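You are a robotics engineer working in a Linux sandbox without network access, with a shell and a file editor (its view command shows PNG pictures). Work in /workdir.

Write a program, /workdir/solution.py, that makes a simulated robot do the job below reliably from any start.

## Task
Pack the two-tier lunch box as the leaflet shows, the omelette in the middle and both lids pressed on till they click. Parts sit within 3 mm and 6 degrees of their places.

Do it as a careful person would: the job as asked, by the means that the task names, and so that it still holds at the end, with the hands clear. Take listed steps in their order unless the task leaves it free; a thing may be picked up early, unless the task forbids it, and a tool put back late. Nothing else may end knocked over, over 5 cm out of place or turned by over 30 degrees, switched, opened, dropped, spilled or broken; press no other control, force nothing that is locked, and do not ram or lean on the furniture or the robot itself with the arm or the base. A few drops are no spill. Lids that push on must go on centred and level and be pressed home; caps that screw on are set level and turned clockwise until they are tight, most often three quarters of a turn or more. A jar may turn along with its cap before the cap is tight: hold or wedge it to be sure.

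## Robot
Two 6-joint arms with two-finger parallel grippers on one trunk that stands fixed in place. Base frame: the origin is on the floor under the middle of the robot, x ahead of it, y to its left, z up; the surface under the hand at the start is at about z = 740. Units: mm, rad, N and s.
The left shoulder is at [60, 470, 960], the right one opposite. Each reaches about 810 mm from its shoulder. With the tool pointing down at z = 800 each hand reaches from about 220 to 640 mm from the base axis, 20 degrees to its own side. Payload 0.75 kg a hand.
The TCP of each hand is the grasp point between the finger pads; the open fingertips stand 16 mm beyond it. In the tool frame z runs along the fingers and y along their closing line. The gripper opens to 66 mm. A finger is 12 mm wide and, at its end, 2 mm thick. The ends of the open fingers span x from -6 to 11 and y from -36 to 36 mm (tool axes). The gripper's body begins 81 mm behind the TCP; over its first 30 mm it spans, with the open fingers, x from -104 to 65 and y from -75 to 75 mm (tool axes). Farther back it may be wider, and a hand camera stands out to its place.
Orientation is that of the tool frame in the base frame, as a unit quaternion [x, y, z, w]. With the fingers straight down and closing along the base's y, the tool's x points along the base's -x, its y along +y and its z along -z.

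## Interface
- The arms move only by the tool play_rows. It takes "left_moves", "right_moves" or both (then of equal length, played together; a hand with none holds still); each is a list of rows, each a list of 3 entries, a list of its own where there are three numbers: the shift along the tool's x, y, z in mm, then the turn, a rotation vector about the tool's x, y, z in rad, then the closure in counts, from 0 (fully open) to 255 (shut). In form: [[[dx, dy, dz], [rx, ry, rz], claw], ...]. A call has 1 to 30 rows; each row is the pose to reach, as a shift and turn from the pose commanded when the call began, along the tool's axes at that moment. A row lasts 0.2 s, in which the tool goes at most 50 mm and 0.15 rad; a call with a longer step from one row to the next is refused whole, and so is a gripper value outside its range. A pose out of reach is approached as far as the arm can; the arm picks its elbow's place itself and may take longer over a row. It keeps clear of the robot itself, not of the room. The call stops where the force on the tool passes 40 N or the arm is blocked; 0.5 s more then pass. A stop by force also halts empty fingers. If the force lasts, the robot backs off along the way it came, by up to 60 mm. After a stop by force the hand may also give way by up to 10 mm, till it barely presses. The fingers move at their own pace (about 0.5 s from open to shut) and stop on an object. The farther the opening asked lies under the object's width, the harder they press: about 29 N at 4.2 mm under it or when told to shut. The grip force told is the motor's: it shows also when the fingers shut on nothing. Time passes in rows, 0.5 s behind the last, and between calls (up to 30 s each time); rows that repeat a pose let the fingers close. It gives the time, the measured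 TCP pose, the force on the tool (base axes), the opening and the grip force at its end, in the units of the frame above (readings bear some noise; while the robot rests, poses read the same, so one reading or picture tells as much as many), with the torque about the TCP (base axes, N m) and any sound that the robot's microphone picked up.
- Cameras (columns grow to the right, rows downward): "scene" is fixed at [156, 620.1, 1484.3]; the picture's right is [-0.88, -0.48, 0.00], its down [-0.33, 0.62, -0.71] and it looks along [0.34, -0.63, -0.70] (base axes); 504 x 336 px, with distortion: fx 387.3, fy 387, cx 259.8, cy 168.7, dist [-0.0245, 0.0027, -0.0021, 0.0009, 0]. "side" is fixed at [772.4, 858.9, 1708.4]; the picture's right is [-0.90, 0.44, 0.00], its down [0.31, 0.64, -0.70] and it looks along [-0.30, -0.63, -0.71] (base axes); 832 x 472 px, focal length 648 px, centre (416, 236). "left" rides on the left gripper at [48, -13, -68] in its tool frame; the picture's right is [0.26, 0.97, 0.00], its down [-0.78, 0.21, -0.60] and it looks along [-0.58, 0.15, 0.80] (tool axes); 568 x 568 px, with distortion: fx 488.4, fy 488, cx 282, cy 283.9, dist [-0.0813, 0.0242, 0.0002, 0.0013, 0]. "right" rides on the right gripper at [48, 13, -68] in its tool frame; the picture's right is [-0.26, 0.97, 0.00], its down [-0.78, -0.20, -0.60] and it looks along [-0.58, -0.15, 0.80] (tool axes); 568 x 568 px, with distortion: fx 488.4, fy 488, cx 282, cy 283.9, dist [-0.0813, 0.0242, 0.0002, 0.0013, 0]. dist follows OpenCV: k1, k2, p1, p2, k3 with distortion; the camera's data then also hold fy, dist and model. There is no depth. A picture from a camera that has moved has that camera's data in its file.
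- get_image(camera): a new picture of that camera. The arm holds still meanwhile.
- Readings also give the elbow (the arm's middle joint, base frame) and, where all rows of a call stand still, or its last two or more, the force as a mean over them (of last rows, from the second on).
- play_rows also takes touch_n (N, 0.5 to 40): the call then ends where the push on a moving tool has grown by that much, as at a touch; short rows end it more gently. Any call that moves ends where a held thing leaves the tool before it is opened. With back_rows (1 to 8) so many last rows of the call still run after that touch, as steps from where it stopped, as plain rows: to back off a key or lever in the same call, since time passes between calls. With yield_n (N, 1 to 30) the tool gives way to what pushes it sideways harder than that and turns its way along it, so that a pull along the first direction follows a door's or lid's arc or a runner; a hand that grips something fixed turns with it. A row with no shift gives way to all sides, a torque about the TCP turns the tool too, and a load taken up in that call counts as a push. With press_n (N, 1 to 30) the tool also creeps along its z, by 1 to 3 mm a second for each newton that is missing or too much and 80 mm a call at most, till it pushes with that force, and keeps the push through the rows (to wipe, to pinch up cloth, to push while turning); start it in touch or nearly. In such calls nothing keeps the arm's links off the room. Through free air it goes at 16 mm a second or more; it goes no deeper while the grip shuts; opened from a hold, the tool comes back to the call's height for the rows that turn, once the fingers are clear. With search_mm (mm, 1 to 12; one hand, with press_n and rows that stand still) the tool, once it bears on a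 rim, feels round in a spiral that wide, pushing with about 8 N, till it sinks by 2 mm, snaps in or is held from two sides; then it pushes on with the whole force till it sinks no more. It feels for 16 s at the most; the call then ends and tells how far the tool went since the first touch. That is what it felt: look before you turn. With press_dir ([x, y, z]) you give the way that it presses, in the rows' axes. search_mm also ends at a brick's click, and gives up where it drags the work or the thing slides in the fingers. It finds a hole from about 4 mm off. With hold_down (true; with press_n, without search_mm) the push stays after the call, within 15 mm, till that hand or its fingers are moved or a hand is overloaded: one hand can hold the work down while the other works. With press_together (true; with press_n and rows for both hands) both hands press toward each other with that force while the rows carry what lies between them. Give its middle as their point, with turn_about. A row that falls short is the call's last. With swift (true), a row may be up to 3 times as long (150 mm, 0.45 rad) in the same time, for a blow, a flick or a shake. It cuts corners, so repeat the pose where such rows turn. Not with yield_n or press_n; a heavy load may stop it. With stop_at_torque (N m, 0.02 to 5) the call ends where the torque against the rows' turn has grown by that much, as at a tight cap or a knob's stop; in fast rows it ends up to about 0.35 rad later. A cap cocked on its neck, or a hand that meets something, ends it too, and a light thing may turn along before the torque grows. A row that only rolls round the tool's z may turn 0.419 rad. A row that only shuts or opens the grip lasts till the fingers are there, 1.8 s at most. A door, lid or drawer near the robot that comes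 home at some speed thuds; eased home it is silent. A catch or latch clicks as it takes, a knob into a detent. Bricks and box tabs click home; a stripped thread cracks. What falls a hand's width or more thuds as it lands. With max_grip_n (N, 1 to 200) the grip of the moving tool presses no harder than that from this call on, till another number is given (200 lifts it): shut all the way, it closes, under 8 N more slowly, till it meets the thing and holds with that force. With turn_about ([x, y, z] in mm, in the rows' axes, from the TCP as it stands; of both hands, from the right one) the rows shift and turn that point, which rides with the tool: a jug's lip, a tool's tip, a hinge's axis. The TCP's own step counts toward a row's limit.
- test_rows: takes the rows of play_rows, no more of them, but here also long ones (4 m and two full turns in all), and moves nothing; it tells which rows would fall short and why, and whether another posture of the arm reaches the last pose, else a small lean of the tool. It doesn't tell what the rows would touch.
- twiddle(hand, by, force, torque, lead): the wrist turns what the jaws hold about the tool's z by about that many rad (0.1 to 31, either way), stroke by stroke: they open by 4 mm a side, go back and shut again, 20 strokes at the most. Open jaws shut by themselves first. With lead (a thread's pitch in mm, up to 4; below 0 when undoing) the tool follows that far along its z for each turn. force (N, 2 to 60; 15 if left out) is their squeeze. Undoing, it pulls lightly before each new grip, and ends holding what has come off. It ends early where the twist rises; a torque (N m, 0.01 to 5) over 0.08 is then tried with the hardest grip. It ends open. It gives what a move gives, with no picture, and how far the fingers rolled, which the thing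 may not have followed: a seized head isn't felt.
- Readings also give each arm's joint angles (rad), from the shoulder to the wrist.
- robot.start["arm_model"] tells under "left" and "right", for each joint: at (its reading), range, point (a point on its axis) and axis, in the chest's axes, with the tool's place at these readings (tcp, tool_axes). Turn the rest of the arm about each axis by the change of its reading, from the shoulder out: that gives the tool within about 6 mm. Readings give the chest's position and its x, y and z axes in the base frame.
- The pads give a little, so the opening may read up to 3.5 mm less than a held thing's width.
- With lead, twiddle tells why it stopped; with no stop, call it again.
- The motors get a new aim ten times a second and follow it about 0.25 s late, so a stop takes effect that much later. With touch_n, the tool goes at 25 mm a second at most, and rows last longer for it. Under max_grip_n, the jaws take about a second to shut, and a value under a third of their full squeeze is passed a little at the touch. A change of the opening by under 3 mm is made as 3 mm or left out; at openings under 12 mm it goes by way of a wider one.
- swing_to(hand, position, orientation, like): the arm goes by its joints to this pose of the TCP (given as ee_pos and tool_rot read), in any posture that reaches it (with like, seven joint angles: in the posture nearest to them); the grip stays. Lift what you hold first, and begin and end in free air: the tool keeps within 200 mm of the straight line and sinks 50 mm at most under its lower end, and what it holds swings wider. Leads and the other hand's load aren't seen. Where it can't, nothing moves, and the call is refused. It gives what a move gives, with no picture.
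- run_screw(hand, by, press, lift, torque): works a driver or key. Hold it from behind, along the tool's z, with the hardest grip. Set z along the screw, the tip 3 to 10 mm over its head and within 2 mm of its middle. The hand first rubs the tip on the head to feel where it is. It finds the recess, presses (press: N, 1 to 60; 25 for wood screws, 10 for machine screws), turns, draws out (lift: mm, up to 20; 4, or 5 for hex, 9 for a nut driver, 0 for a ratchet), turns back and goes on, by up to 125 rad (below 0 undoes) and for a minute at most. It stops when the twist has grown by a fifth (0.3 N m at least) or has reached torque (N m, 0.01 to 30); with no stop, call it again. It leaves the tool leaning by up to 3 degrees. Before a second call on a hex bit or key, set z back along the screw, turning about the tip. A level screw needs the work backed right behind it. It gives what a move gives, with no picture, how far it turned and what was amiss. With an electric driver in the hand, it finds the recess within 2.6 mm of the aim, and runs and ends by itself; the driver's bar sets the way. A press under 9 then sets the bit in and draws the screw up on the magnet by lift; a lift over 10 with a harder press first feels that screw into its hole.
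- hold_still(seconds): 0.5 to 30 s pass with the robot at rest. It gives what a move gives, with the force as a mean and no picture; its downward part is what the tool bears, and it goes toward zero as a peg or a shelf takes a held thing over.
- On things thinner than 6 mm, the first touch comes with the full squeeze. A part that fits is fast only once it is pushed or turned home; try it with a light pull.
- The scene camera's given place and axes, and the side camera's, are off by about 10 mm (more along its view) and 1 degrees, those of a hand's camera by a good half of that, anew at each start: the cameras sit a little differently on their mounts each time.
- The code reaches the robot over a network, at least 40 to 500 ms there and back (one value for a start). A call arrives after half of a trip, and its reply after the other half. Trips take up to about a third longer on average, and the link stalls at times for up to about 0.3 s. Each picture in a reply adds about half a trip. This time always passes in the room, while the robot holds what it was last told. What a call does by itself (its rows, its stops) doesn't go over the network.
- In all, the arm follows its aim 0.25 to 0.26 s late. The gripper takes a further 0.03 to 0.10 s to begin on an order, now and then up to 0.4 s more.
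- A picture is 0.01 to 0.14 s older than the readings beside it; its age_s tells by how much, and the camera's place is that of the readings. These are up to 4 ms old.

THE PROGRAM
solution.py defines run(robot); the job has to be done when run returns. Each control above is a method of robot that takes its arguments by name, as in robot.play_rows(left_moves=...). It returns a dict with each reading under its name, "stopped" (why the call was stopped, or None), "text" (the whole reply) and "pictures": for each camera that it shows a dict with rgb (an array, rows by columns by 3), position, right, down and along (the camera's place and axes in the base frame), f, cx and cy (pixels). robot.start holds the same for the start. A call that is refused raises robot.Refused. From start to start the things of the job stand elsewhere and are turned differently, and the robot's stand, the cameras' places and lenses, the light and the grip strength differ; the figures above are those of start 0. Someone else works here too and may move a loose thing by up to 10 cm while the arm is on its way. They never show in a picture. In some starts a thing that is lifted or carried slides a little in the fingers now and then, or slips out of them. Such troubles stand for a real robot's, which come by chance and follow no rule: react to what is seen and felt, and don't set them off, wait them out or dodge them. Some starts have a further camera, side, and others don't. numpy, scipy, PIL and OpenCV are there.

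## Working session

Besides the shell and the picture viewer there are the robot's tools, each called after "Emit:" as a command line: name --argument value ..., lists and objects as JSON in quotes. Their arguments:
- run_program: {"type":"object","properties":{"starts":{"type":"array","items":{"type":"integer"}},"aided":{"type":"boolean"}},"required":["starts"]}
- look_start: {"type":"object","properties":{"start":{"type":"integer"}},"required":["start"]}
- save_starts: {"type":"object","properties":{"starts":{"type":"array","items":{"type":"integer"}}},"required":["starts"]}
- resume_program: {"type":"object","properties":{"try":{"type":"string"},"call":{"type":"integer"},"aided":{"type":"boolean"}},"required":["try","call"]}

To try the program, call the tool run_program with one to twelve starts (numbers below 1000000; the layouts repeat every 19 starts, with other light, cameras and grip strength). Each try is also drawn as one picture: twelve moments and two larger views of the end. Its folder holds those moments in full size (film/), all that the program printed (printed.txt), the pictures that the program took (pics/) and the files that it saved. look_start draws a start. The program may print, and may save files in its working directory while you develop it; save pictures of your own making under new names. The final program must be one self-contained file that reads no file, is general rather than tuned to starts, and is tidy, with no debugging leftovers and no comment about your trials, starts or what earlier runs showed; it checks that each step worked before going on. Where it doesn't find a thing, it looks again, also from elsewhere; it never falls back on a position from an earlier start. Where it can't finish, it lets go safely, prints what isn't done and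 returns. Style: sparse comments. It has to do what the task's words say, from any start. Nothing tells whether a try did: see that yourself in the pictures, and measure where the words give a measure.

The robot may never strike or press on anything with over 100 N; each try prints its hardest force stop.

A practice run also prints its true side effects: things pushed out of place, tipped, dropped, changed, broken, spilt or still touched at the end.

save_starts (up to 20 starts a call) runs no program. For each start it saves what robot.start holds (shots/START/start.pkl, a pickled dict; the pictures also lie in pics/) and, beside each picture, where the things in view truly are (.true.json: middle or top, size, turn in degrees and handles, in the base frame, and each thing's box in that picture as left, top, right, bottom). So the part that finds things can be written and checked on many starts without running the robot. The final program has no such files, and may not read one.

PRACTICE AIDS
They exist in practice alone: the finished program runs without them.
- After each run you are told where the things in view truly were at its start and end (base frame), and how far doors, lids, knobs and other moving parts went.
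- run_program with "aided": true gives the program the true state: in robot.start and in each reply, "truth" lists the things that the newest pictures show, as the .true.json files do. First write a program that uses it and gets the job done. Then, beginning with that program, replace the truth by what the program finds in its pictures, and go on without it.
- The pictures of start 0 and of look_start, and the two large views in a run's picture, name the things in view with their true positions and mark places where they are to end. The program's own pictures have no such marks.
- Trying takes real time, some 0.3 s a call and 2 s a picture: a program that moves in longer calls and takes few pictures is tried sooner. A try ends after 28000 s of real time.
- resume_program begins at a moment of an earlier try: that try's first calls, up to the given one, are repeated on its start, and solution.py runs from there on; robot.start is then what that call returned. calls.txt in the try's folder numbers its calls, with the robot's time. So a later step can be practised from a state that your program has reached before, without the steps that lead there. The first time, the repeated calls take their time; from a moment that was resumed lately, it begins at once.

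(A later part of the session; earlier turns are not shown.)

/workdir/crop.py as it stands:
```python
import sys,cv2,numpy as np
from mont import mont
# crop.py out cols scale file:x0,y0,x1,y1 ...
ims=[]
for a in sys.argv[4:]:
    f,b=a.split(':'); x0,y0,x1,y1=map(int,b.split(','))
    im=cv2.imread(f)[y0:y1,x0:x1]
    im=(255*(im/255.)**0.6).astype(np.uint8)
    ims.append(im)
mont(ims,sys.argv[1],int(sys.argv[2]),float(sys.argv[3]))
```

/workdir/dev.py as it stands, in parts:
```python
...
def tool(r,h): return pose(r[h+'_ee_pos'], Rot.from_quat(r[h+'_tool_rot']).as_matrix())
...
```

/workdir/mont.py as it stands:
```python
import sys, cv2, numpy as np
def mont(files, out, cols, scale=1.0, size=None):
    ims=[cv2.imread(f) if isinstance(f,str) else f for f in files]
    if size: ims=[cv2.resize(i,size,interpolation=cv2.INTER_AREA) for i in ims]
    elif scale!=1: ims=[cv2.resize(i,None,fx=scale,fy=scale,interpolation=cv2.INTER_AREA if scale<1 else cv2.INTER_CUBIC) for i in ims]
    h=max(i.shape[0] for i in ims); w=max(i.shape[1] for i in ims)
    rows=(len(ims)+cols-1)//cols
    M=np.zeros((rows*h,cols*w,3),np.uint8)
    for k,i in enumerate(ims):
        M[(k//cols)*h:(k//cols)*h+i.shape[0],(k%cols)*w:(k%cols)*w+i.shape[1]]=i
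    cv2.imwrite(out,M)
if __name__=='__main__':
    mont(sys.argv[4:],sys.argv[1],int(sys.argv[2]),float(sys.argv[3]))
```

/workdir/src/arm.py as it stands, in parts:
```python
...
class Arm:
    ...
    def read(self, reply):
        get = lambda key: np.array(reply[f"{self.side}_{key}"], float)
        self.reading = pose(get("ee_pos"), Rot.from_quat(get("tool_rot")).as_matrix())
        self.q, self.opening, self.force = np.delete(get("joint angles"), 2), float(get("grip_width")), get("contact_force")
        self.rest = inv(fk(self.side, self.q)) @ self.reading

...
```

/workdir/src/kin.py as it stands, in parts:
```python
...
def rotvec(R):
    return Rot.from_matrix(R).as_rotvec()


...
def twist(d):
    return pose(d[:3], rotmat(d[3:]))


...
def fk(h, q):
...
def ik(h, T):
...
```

```bash
cd /workdir && cat runs/007_start14/log.txt | cut -c1-230; python mont.py v/a.png 4 0.8 $(ls runs/007_start14/ov_*.jpg | tail -12)
```

```text
[0] mount 0.862636545947342
[1]    >> None ["left joints allow a turn about the tool's z of: [3.491, -2.443]"]
[1] mount 0.9782145821124294
[2]    >> None ["right joints allow a turn about the tool's z of: [2.443, -3.491]"]
[6]    >> None ["right joints allow a turn about the tool's z of: [2.269, -3.665]"]
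[7] look right  lid:0.81
[8]    >> None ["right joints allow a turn about the tool's z of: [2.967, -2.967]"]
[9] look right  bean:0.79 lid:0.87
[10]    >> None ["right joints allow a turn about the tool's z of: [3.142, -2.967]"]
[11] look right  rice:0.57 omelette:0.80 inner:0.74
[12]    >> None ["right joints allow a turn about the tool's z of: [2.443, -3.491]"]
[13]    >> None ["left joints allow a turn about the tool's z of: [3.491, -2.443]"]
[14] look left  upper:0.79
[15]    >> None ["left joints allow a turn about the tool's z of: [3.316, -2.618]"]
[16] look left  rice:0.77 upper:0.85 lid:0.80 bean:0.64
[17]    >> None ["left joints allow a turn about the tool's z of: [2.094, -3.84]"]
[18] look left  inner:0.81 upper:0.61
[19]    >> None ["left joints allow a turn about the tool's z of: [3.142, -2.793]"]
[20]    >> None ["left joints allow a turn about the tool's z of: [3.142, -2.793]"]
[21] look left far inner:0.76
[22]    >> None ["left joints allow a turn about the tool's z of: [3.142, -2.793]"]
[23]    >> None ["left joints allow a turn about the tool's z of: [3.142, -2.793]"]
[24]    >> None ["left joints allow a turn about the tool's z of: [3.142, -2.793]"]
[25]    >> None ["left joints allow a turn about the tool's z of: [3.142, -2.793]"]
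[26] look left near inner:0.58
[27]    >> None ["left joints allow a turn about the tool's z of: [3.142, -2.793]"]
[27]    down z 746.0 err [-3.   0.9 -1.5  0.1  0.7 -0. ] F [-3.8  1.6  1.7] open 66.1 lead [ 1.6  1.2 -1.8] bias [ 0.5  9.1 -0.9 12.6  5.6 -6.1]
[28]    >> None ["left joints allow a turn about the tool's z of: [3.142, -2.793]"]
[29]    >> None ["left joints allow a turn about the tool's z of: [3.142, -2.793]"]
[30]    >> None ["left joints allow a turn about the tool's z of: [3.142, -2.793]"]
[31]    >> None ["left joints allow a turn about the tool's z of: [3.142, -2.793]"]
[31]    settled z 748.1 err [-0.8  0.9  0.6  0.1  0.1  0.1] F [-4.   2.2  0.8] open 66.1 lead [ 3.  -0.2 -0. ] bias [-0.1  5.6 -0.2 13.4  6.9 -7.1]
[32]    >> None ["left joints allow a turn about the tool's z of: [3.142, -2.793]"]
[32]    gripped z 748.2 err [ 0.2  0.5  0.7  0.1 -0.1 -0. ] F [-2.   1.7  0.8] open 57.7 lead [ 2.   0.2 -0.2] bias [-0.1  5.6 -0.2 13.4  6.9 -7.1]
[32] grip force 12.7
[33] look left gripped inner:0.49
[33] in hand [-0.1 -0.  -0.7 -0.1  0.   0. ]
[34]    >> None ["left joints allow a turn about the tool's z of: [3.142, -2.793]"]
[35] look left lifted inner:0.49
[35] in hand [-0.1 -0.  -0.7 -0.1  0.   0. ]
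[35]    lifted z 771.7 err None F [-0.9 -0.1 -2.6] open 57.7 lead [ 6.3  0.3 11.7] bias [-0.1  5.6 -0.2 13.4  6.9 -7.1]
[36]    >> None ["left joints allow a turn about the tool's z of: [3.142, -2.793]"]
[37]    >> None ["left joints allow a turn about the tool's z of: [4.363, -1.571]"]
[38] look left beside inner:0.52
[38] in hand [-0.6 -0.3 -5.4 -0.9 -0.9  0.1]
[39]    >> None ["left joints allow a turn about the tool's z of: [4.363, -1.571]"]
[40] look left beside inner:0.54
[40] in hand [-0.2 -0.2 -5.7 -0.3 -0.7  0.1]
[41]    >> None ["left joints allow a turn about the tool's z of: [4.363, -1.571]"]
[42]    >> None ["left joints allow a turn about the tool's z of: [4.363, -1.571]"]
[43] look left above inner:0.57
[43] in hand [-0.  -0.2 -5.7 -0.1 -0.7  0.1]
[44]    >> None ["left joints allow a turn about the tool's z of: [4.363, -1.571]"]
[44]    low z 796.6 err [ 2.   0.8 -1.6  0.5 -0.2  0.1] F [-0.6  0.6  0.6] open 57.1 lead [-2.3  1.4 -3.8] bias [-0.3  8.8 -1.4  5.7  6.3 -2.6]
[45]    >> None ["left joints allow a turn about the tool's z of: [4.363, -1.571]"]
[46]    >> None ["left joints allow a turn about the tool's z of: [4.363, -1.571]"]
[47]    >> None ["left joints allow a turn about the tool's z of: [4.363, -1.571]"]
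[47]    settled z 798.6 err [ 0.3  0.1  0.3 -0.  -0.1  0.2] F [ 1.7 -1.9 -2.4] open 57.1 lead [ 0.2 -2.   7.6] bias [-0.1  6.7  0.1 -0.9  3.5  2.5]
[48]    >> None ["left joints allow a turn about the tool's z of: [4.363, -1.571]"]
[48]    down 3 z 790.9 err [-1.   1.3  1.6  0.   0.2 -0.1] F [-1.7  2.9  2.1] open 57.1 lead [-0.9  0.3 -3.6] bias [-0.1  6.7  0.1 -0.9  3.5  2.5]
[49]    >> None ["left joints allow a turn about the tool's z of: [4.363, -1.571]"]
[49]    down 0 z 789.8 err [ 0.6 -0.7  0.6 -0.1  0.  -0.1] F [-4.9  4.8  3.1] open 57.1 lead [ 0.7 -1.3 -1.9] bias [-0.1  6.7  0.1 -0.9  3.5  2.5]
[50]    >> None ["left joints allow a turn about the tool's z of: [4.363, -1.571]"]
[50]    down -3 z 789.5 err [ 1.1 -1.3  0.3 -0.2 -0.1 -0.1] F [-0.6  1.3  5.9] open 57.1 lead [-2.9  2.9 -8.3] bias [-0.1  6.7  0.1 -0.9  3.5  2.5]
[51] look left down inner:0.57
[51] in hand [ 0.4 -0.1 -5.8  0.1 -1.6  0.1]
[52]    truth rice tier [362.0, 73.0, 761.0] -153.0 0 [740.0, 782.0]
[52]    truth inner lid [363.0, 73.0, 786.0] 27.0 0 [777.0, 795.0]
[53]    >> None ["left joints allow a turn about the tool's z of: [4.363, -1.571]"]
[53]    down -6 z 789.7 err [ 1.1 -1.4  0.5 -0.2 -0.3 -0.1] F [-0.9  1.5 10.6] open 57.1 lead [ -3.2   2.8 -11.4] bias [-0.1  6.7  0.1 -0.9  3.5  2.5]
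[54]    >> None ["left joints allow a turn about the tool's z of: [4.363, -1.571]"]
[54]    down -10 z 789.6 err [ 1.4 -1.9  0.4 -0.4 -0.4  0. ] F [-3.7  3.8 14.3] open 57.1 lead [ -3.6   3.3 -15.3] bias [-0.1  6.7  0.1 -0.9  3.5  2.5]
[55]    >> None ["left joints allow a turn about the tool's z of: [4.363, -1.571]", 'heard: snap']
[55]    down -15 z 787.2 err [ 2.5 -3.3 -2.  -0.6 -0.6 -0. ] F [-2.2  3.1 17.4] open 57.1 lead [ -4.6   4.7 -17.9] bias [-0.1  6.7  0.1 -0.9  3.5  2.5]
[56]    >> None ["left joints allow a turn about the tool's z of: [4.363, -1.571]"]
[56]    down -20 z 785.8 err [ 3.3 -4.3 -3.4 -1.  -0.8 -0. ] F [-3.6  4.4 20.6] open 57.1 lead [ -4.4   6.3 -21.5] bias [-0.1  6.7  0.1 -0.9  3.5  2.5]
[57] look left down inner:0.56
[57] in hand [ 0.5  0.2 -3.4  1.  -1.4  0.1]
[58]    truth rice tier [365.0, 70.0, 761.0] -153.0 0 [740.0, 782.0]
[58]    truth inner lid [365.0, 70.0, 785.0] 27.0 0 [776.0, 794.0]
[59]    >> None ["left joints allow a turn about the tool's z of: [4.363, -1.571]"]
[59]    press 10 z 785.9 err [ 3.3 -4.3 -3.3 -1.  -0.8 -0. ] F [ 0.4 -0.3  9.3] open 57.1 lead [ -4.4   6.3 -21.6] bias [-0.1  6.7  0.1 -0.9  3.5  2.5]
[60]    truth rice tier [365.0, 70.0, 761.0] -153.0 0 [740.0, 782.0]
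[60]    truth inner lid [365.0, 70.0, 785.0] 27.0 0 [776.0, 794.0]
[61]    >> None ["left joints allow a turn about the tool's z of: [4.363, -1.571]"]
[61]    press 20 z 785.7 err [ 3.6 -4.8 -3.5 -1.3 -0.8 -0. ] F [-3.   3.8 19.5] open 57.1 lead [ -4.7   6.7 -21.4] bias [-0.1  6.7  0.1 -0.9  3.5  2.5]
[62]    truth rice tier [365.0, 69.0, 761.0] -153.0 0 [740.0, 782.0]
[62]    truth inner lid [365.0, 69.0, 785.0] 27.0 0 [776.0, 794.0]
[63]    >> None ["left joints allow a turn about the tool's z of: [4.363, -1.571]"]
[63]    press 30 z 770.8 err [  5.2  -6.5 -18.5  -1.5  -1.    0. ] F [-6.5  8.5 31.7] open 57.7 lead [-6.3  8.4 -6.5] bias [-0.1  6.7  0.1 -0.9  3.5  2.5]
[64]    truth rice tier [366.0, 67.0, 761.0] -153.0 0 [740.0, 782.0]
[64]    truth inner lid [366.0, 67.0, 785.0] 27.0 0 [776.0, 794.0]
[65] look left pressed inner:0.26
[65] in hand [ 0.5  0.2 -3.4  1.  -1.4  0.1]
[66]    >> None ["left joints allow a turn about the tool's z of: [4.363, -1.571]"]
[66]    open z 771.6 err [  5.3  -7.3 -17.7  -1.7  -1.    0.2] F [ 0.7 -2.  -0.9] open 66.1 lead [-6.4  9.1 -7.3] bias [-0.1  6.7  0.1 -0.9  3.5  2.5]
[67]    >> None ["left joints allow a turn about the tool's z of: [4.363, -1.571]"]
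[67]    up z 760.3 err [  1.2  -1.1 -28.9  -0.1   0.1   0. ] F [ 1.4 -3.3  0.7] open 66.1 lead [-2.4  3.5 24. ] bias [-0.1  6.7  0.1 -0.9  3.5  2.5]
[68]    >> None ["left joints allow a turn about the tool's z of: [4.363, -1.571]"]
[68]    up z 768.1 err [ -3.    3.4 -21.1   1.    1.1   0.1] F [ 2.4 -4.3 -2.4] open 66.1 lead [ 1.6 -0.6 36.3] bias [-0.1  6.7  0.1 -0.9  3.5  2.5]
[69]    >> None ["left joints allow a turn about the tool's z of: [4.363, -1.571]"]
[69]    up z 788.1 err [-4.4  5.5 -1.1  1.3  1.3  0.1] F [ 0.4 -0.2 -2.9] open 66.1 lead [ 3.  -2.6 36.3] bias [-0.1  6.7  0.1 -0.9  3.5  2.5]
[70]    >> None ["left joints allow a turn about the tool's z of: [4.363, -1.571]"]
[70]    up z 807.0 err [-4.6  5.4 17.8  1.4  1.4  0.2] F [ 0.   0.4 -2.8] open 66.1 lead [ 3.2 -2.5 37.4] bias [-0.1  6.7  0.1 -0.9  3.5  2.5]
[71]    truth rice tier [360.0, 77.0, 761.0] -153.0 0 [740.0, 782.0]
[71]    truth inner lid [360.0, 77.0, 785.0] 27.0 0 [776.0, 794.0]
```

View /workdir/v/a.png

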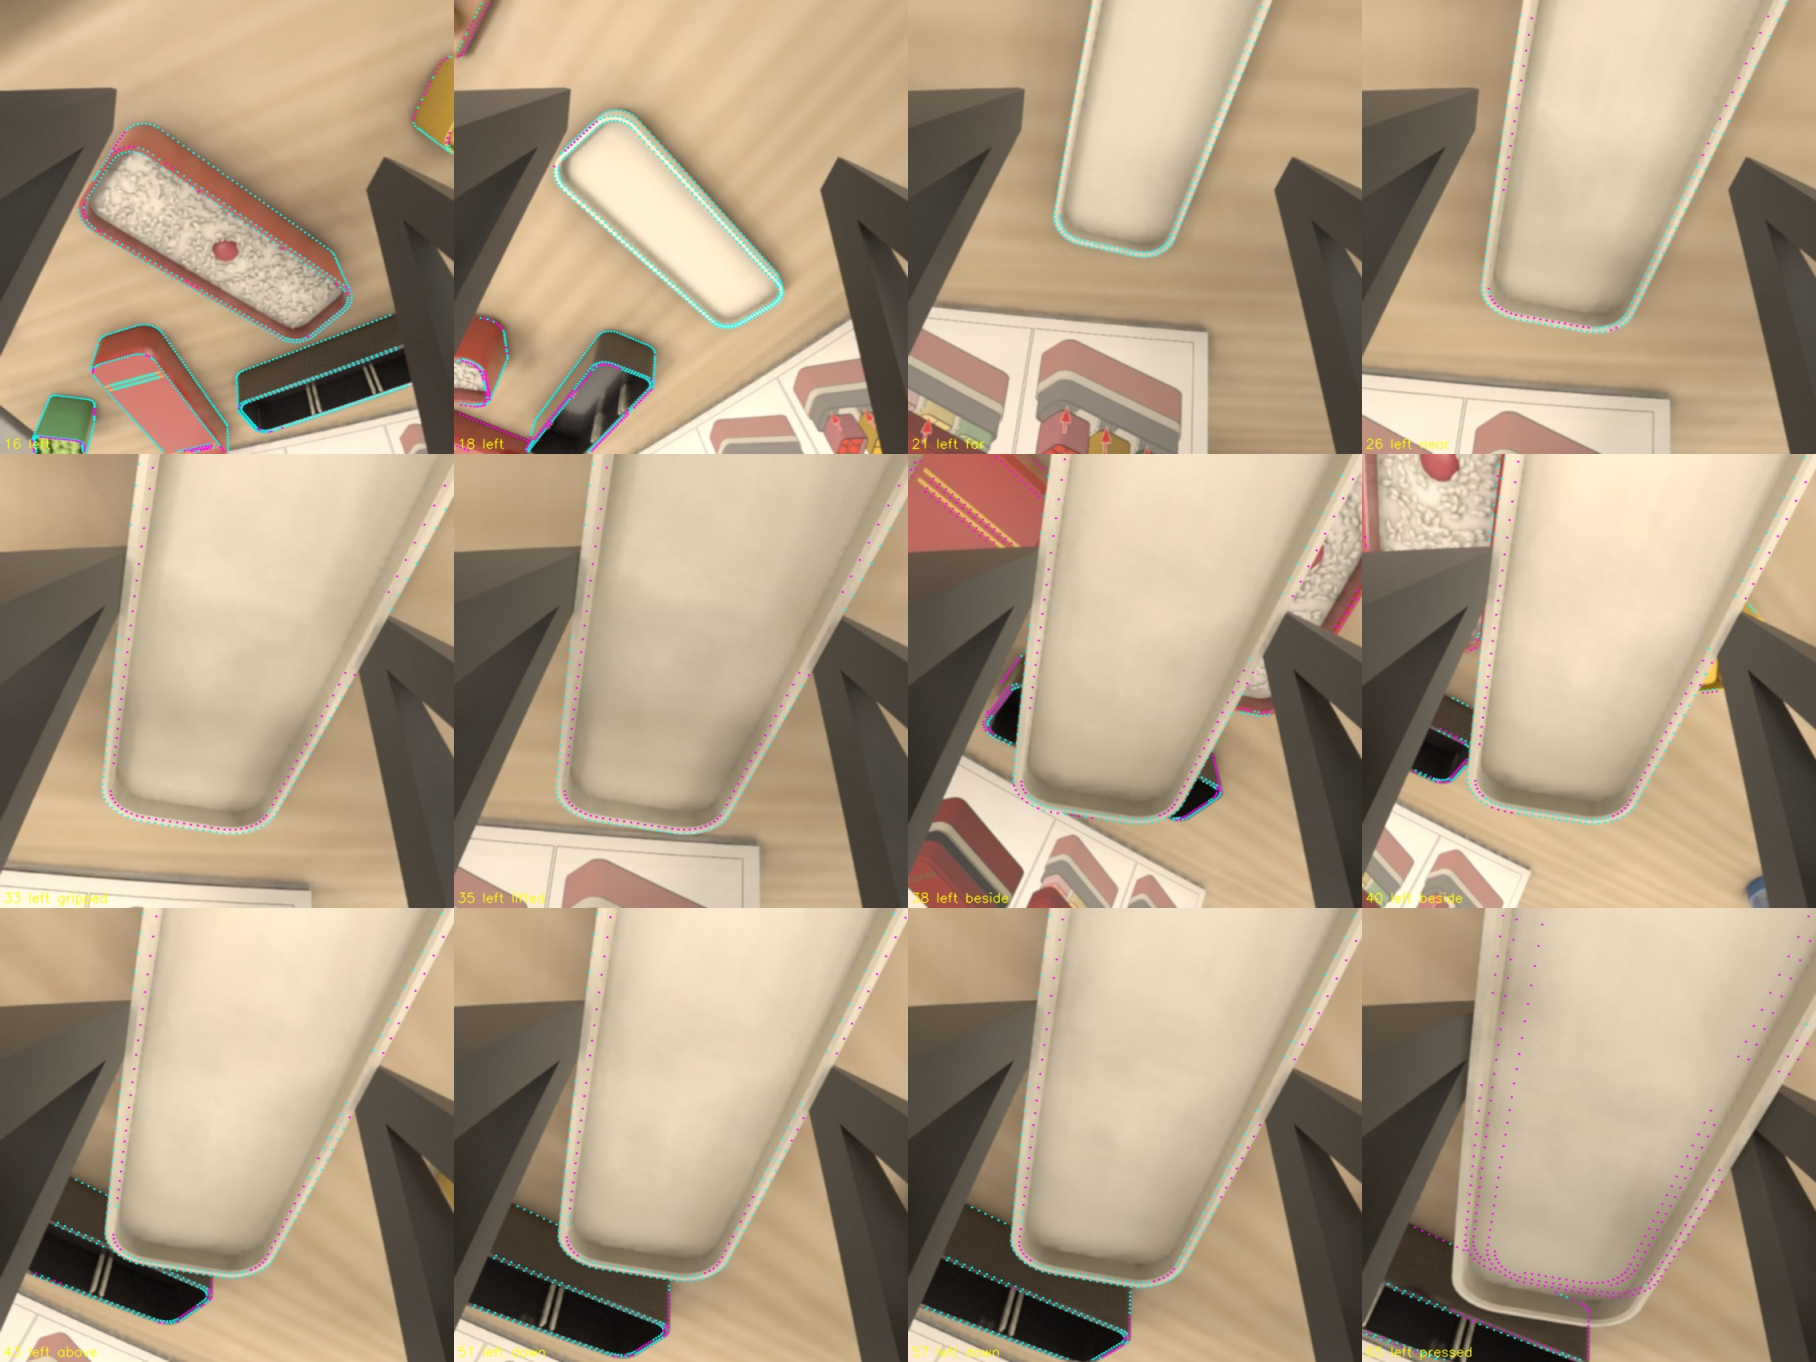

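```bash
cd /workdir && cat > an2.py <<'EOF'
exec(open('dev.py').read())
def jac(h,q):
    T=fk(h,q); J=[]
    for k in range(6):
        U=fk(h,q+np.eye(6)[k]*1e-5); J.append(np.r_[(U-T)[:3,3]/1000,rotvec(U[:3,:3]@T[:3,:3].T)]*1e5)
    return np.array(J).T
start,C=pickle.load(open('runs/007_start14/calls.pkl','rb')); h='left'; cmd=tool(start,h)
for i,(n,kw,r) in enumerate(C):
    if n=='play_rows' and 'left_moves' in kw:
        d=kw['left_moves'][-1]; cmd=cmd@twist(np.r_[d[0],d[1]])
        if i>43:
            q=ik(h,tool(r,h)); W=np.r_[r.get(h+'_mean force',r[h+'_contact_force']),r[h+'_ft_torque']]
            print(i+1,r['clock'],(q-ik(h,cmd))*1e3,'tau',jac(h,q).T@W,W,jac(h,q)[2])
EOF
python an2.py; P=runs/007_start14/pics; ls $P | tr '\n' ' '; python crop.py v/a.png 3 3 $P/065_left.png:100,360,320,540 $P/065_left.png:120,0,340,180 $P/033_left.png:348,0,568,180 runs/003_start1/pics/044_right.png:40,0,260,180 runs/003_start1/pics/051_right.png:60,0,280,180 runs/003_start1/pics/084_left.png:180,20,400,200
```

```text
45 68.4 [-0.64 20.45 -6.84 -4.36  3.2   6.47] tau [ 0.07  0.71 -0.72 -0.02 -0.86 -0.01] [ 2.4  -3.3  -2.7  -0.01 -0.07 -0.01] [ 0.   -0.5  -0.27  0.01 -0.    0.  ]
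46 69.6 [-0.39 17.02 -2.74 -7.4   0.    4.27] tau [ 0.01  0.37 -1.1  -0.03 -1.   -0.03] [ 3.   -3.8  -2.2  -0.01 -0.05 -0.03] [ 0.   -0.5  -0.27  0.01 -0.    0.  ]
47 70.8 [-0.63 16.71 -2.97 -4.33  1.66  4.9 ] tau [-0.09  0.77 -0.29 -0.08 -0.57 -0.  ] [ 1.7  -1.9  -2.4  -0.01 -0.08  0.  ] [ 0.   -0.5  -0.27  0.01 -0.    0.  ]
48 72.2 [-1.76 -7.57  0.86  2.16  0.34 -0.  ] tau [-0.3  -0.61  0.53 -0.16  0.58  0.09] [-1.7   2.9   2.1   0.03 -0.15  0.09] [ 0.   -0.5  -0.26  0.01  0.    0.  ]
49 73.4 [-1.52 -4.77  1.87  2.43  7.82 -4.4 ] tau [ 0.48 -0.61  1.45  0.06  1.27 -0.  ] [-4.9   4.8   3.1  -0.02 -0.12  0.  ] [ 0.   -0.5  -0.26  0.01  0.    0.  ]
50 74.6 [ -1.79 -10.02 -12.41   2.21   8.89  -4.52] tau [-0.11 -2.64 -0.97  0.03  0.37 -0.04] [-0.6   1.3   5.9   0.03  0.12 -0.05] [ 0.   -0.5  -0.26  0.01 -0.    0.  ]
53 76.5 [ -0.95 -16.1  -13.12  -1.76  14.75  -2.38] tau [-0.02 -4.76 -1.91  0.07  0.62 -0.07] [-0.9   1.5  10.6   0.17  0.24 -0.08] [ 0.   -0.5  -0.26  0.01 -0.    0.  ]
54 78.2 [ -0.95 -24.   -12.95  -2.12  17.95  -0.17] tau [ 0.32 -5.99 -1.58  0.13  1.4   0.01] [-3.7   3.8  14.3   0.33  0.19 -0.01] [ 0.   -0.5  -0.26  0.01 -0.    0.  ]
55 79.9 [ -1.26 -26.37 -18.36  -0.81  21.26  -0.25] tau [ 0.   -7.91 -3.03  0.04  0.97 -0.07] [-2.2   3.1  17.4   0.21  0.15 -0.08] [ 0.   -0.5  -0.26  0.01 -0.    0.  ]
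56 81.9 [  0.94 -34.53 -16.38  -0.73  19.43  -2.36] tau [ 0.12 -8.99 -2.99  0.11  1.55 -0.02] [-3.6   4.4  20.6   0.41  0.29 -0.04] [ 0.   -0.5  -0.27  0.01 -0.    0.  ]
59 86.0 [  0.94 -34.71 -16.43  -0.73  19.66  -2.35] tau [ 0.22 -5.78 -2.92  0.15  0.07  0.01] [-0.59  0.02 11.68  0.06  0.    0.01] [ 0.   -0.5  -0.27  0.01 -0.    0.  ]
61 89.7 [  0.32 -34.99 -14.99   1.38  14.93  -4.19] tau [ 0.1  -8.62 -3.2   0.13  1.28  0.01] [-2.62  3.13 19.48  0.46  0.33 -0.02] [ 0.   -0.5  -0.27  0.01 -0.01  0.  ]
63 93.4 [  0.04  -4.05 -17.07   2.41 -18.36  -4.69] tau [ -0.05 -11.01  -2.88  -0.05   2.73   0.04] [-5.02  6.72 26.98  1.09  0.6  -0.02] [ 0.   -0.51 -0.26  0.01 -0.01  0.  ]
66 96.3 [  0.13  -5.82 -16.58   4.41 -20.72  -3.76] tau [ 0.   -0.41 -0.49 -0.04 -0.19 -0.03] [ 0.72 -0.85  0.49  0.05 -0.01 -0.03] [ 0.   -0.51 -0.26  0.01 -0.01  0.  ]
67 97.3 [  0.21  51.05  -5.71   2.91 -54.32  -7.33] tau [ 0.44 -1.05 -1.5   0.21 -0.76  0.01] [ 1.4  -3.3   0.7  -0.07 -0.03  0.01] [ 0.   -0.5  -0.25  0.01  0.    0.  ]
68 98.3 [ -0.16  68.94   7.74   7.09 -59.68 -10.68] tau [ 0.38  0.29 -1.19  0.13 -1.03 -0.02] [ 2.4  -4.3  -2.4  -0.04 -0.04 -0.02] [ 0.   -0.49 -0.25  0.01  0.01  0.  ]
69 99.4 [ -0.23  60.65  23.28   5.99 -60.67 -10.16] tau [-0.03  1.31  0.54 -0.05 -0.15 -0.07] [ 0.4  -0.2  -2.9  -0.07  0.   -0.07] [ 0.   -0.49 -0.26  0.01  0.01  0.  ]
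70 100.5 [ -0.19  58.84  30.13   6.81 -63.05 -10.42] tau [-0.05  1.43  0.85 -0.09  0.06 -0.07] [ 0.    0.4  -2.8   0.    0.02 -0.07] [ 0.   -0.49 -0.26  0.01  0.01  0.  ]
000_left.json 000_left.png 000_right.json 000_right.png 000_scene.json 000_scene.png 000_side.json 000_side.png 004_scene.json 004_scene.png 005_left.json 005_left.png 006_right.json 006_right.png 008_right.json 008_right.png 011_right.json 011_right.png 013_right.json 013_right.png 017_left.json 017_left.png 020_left.json 020_left.png 022_left.json 022_left.png 026_left.json 026_left.png 032_left.json 032_left.png 040_left.json 040_left.png 043_left.json 043_left.png 047_left.json 047_left.png 049_left.json 049_left.png 053_left.json 053_left.png 062_left.json 062_left.png 063_scene.json 063_scene.png 069_left.json 069_left.png 070_scene.json 070_scene.png 072_scene.json 072_scene.png 074_scene.json 074_scene.png 076_scene.json 076_scene.png 077_left.json 077_left.png 084_scene.json 084_scene.png [ WARN:0@0.010] global loadsave.cpp:275 findDecoder imread_('runs/007_start14/pics/065_left.png'): can't open/read file: check file path/integrity
Traceback (most recent call last):
  File "/workdir/crop.py", line 7, in <module>
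    im=cv2.imread(f)[y0:y1,x0:x1]
       ~~~~~~~~~~~~~^^^^^^^^^^^^^
TypeError: 'NoneType' object is not subscriptable
```

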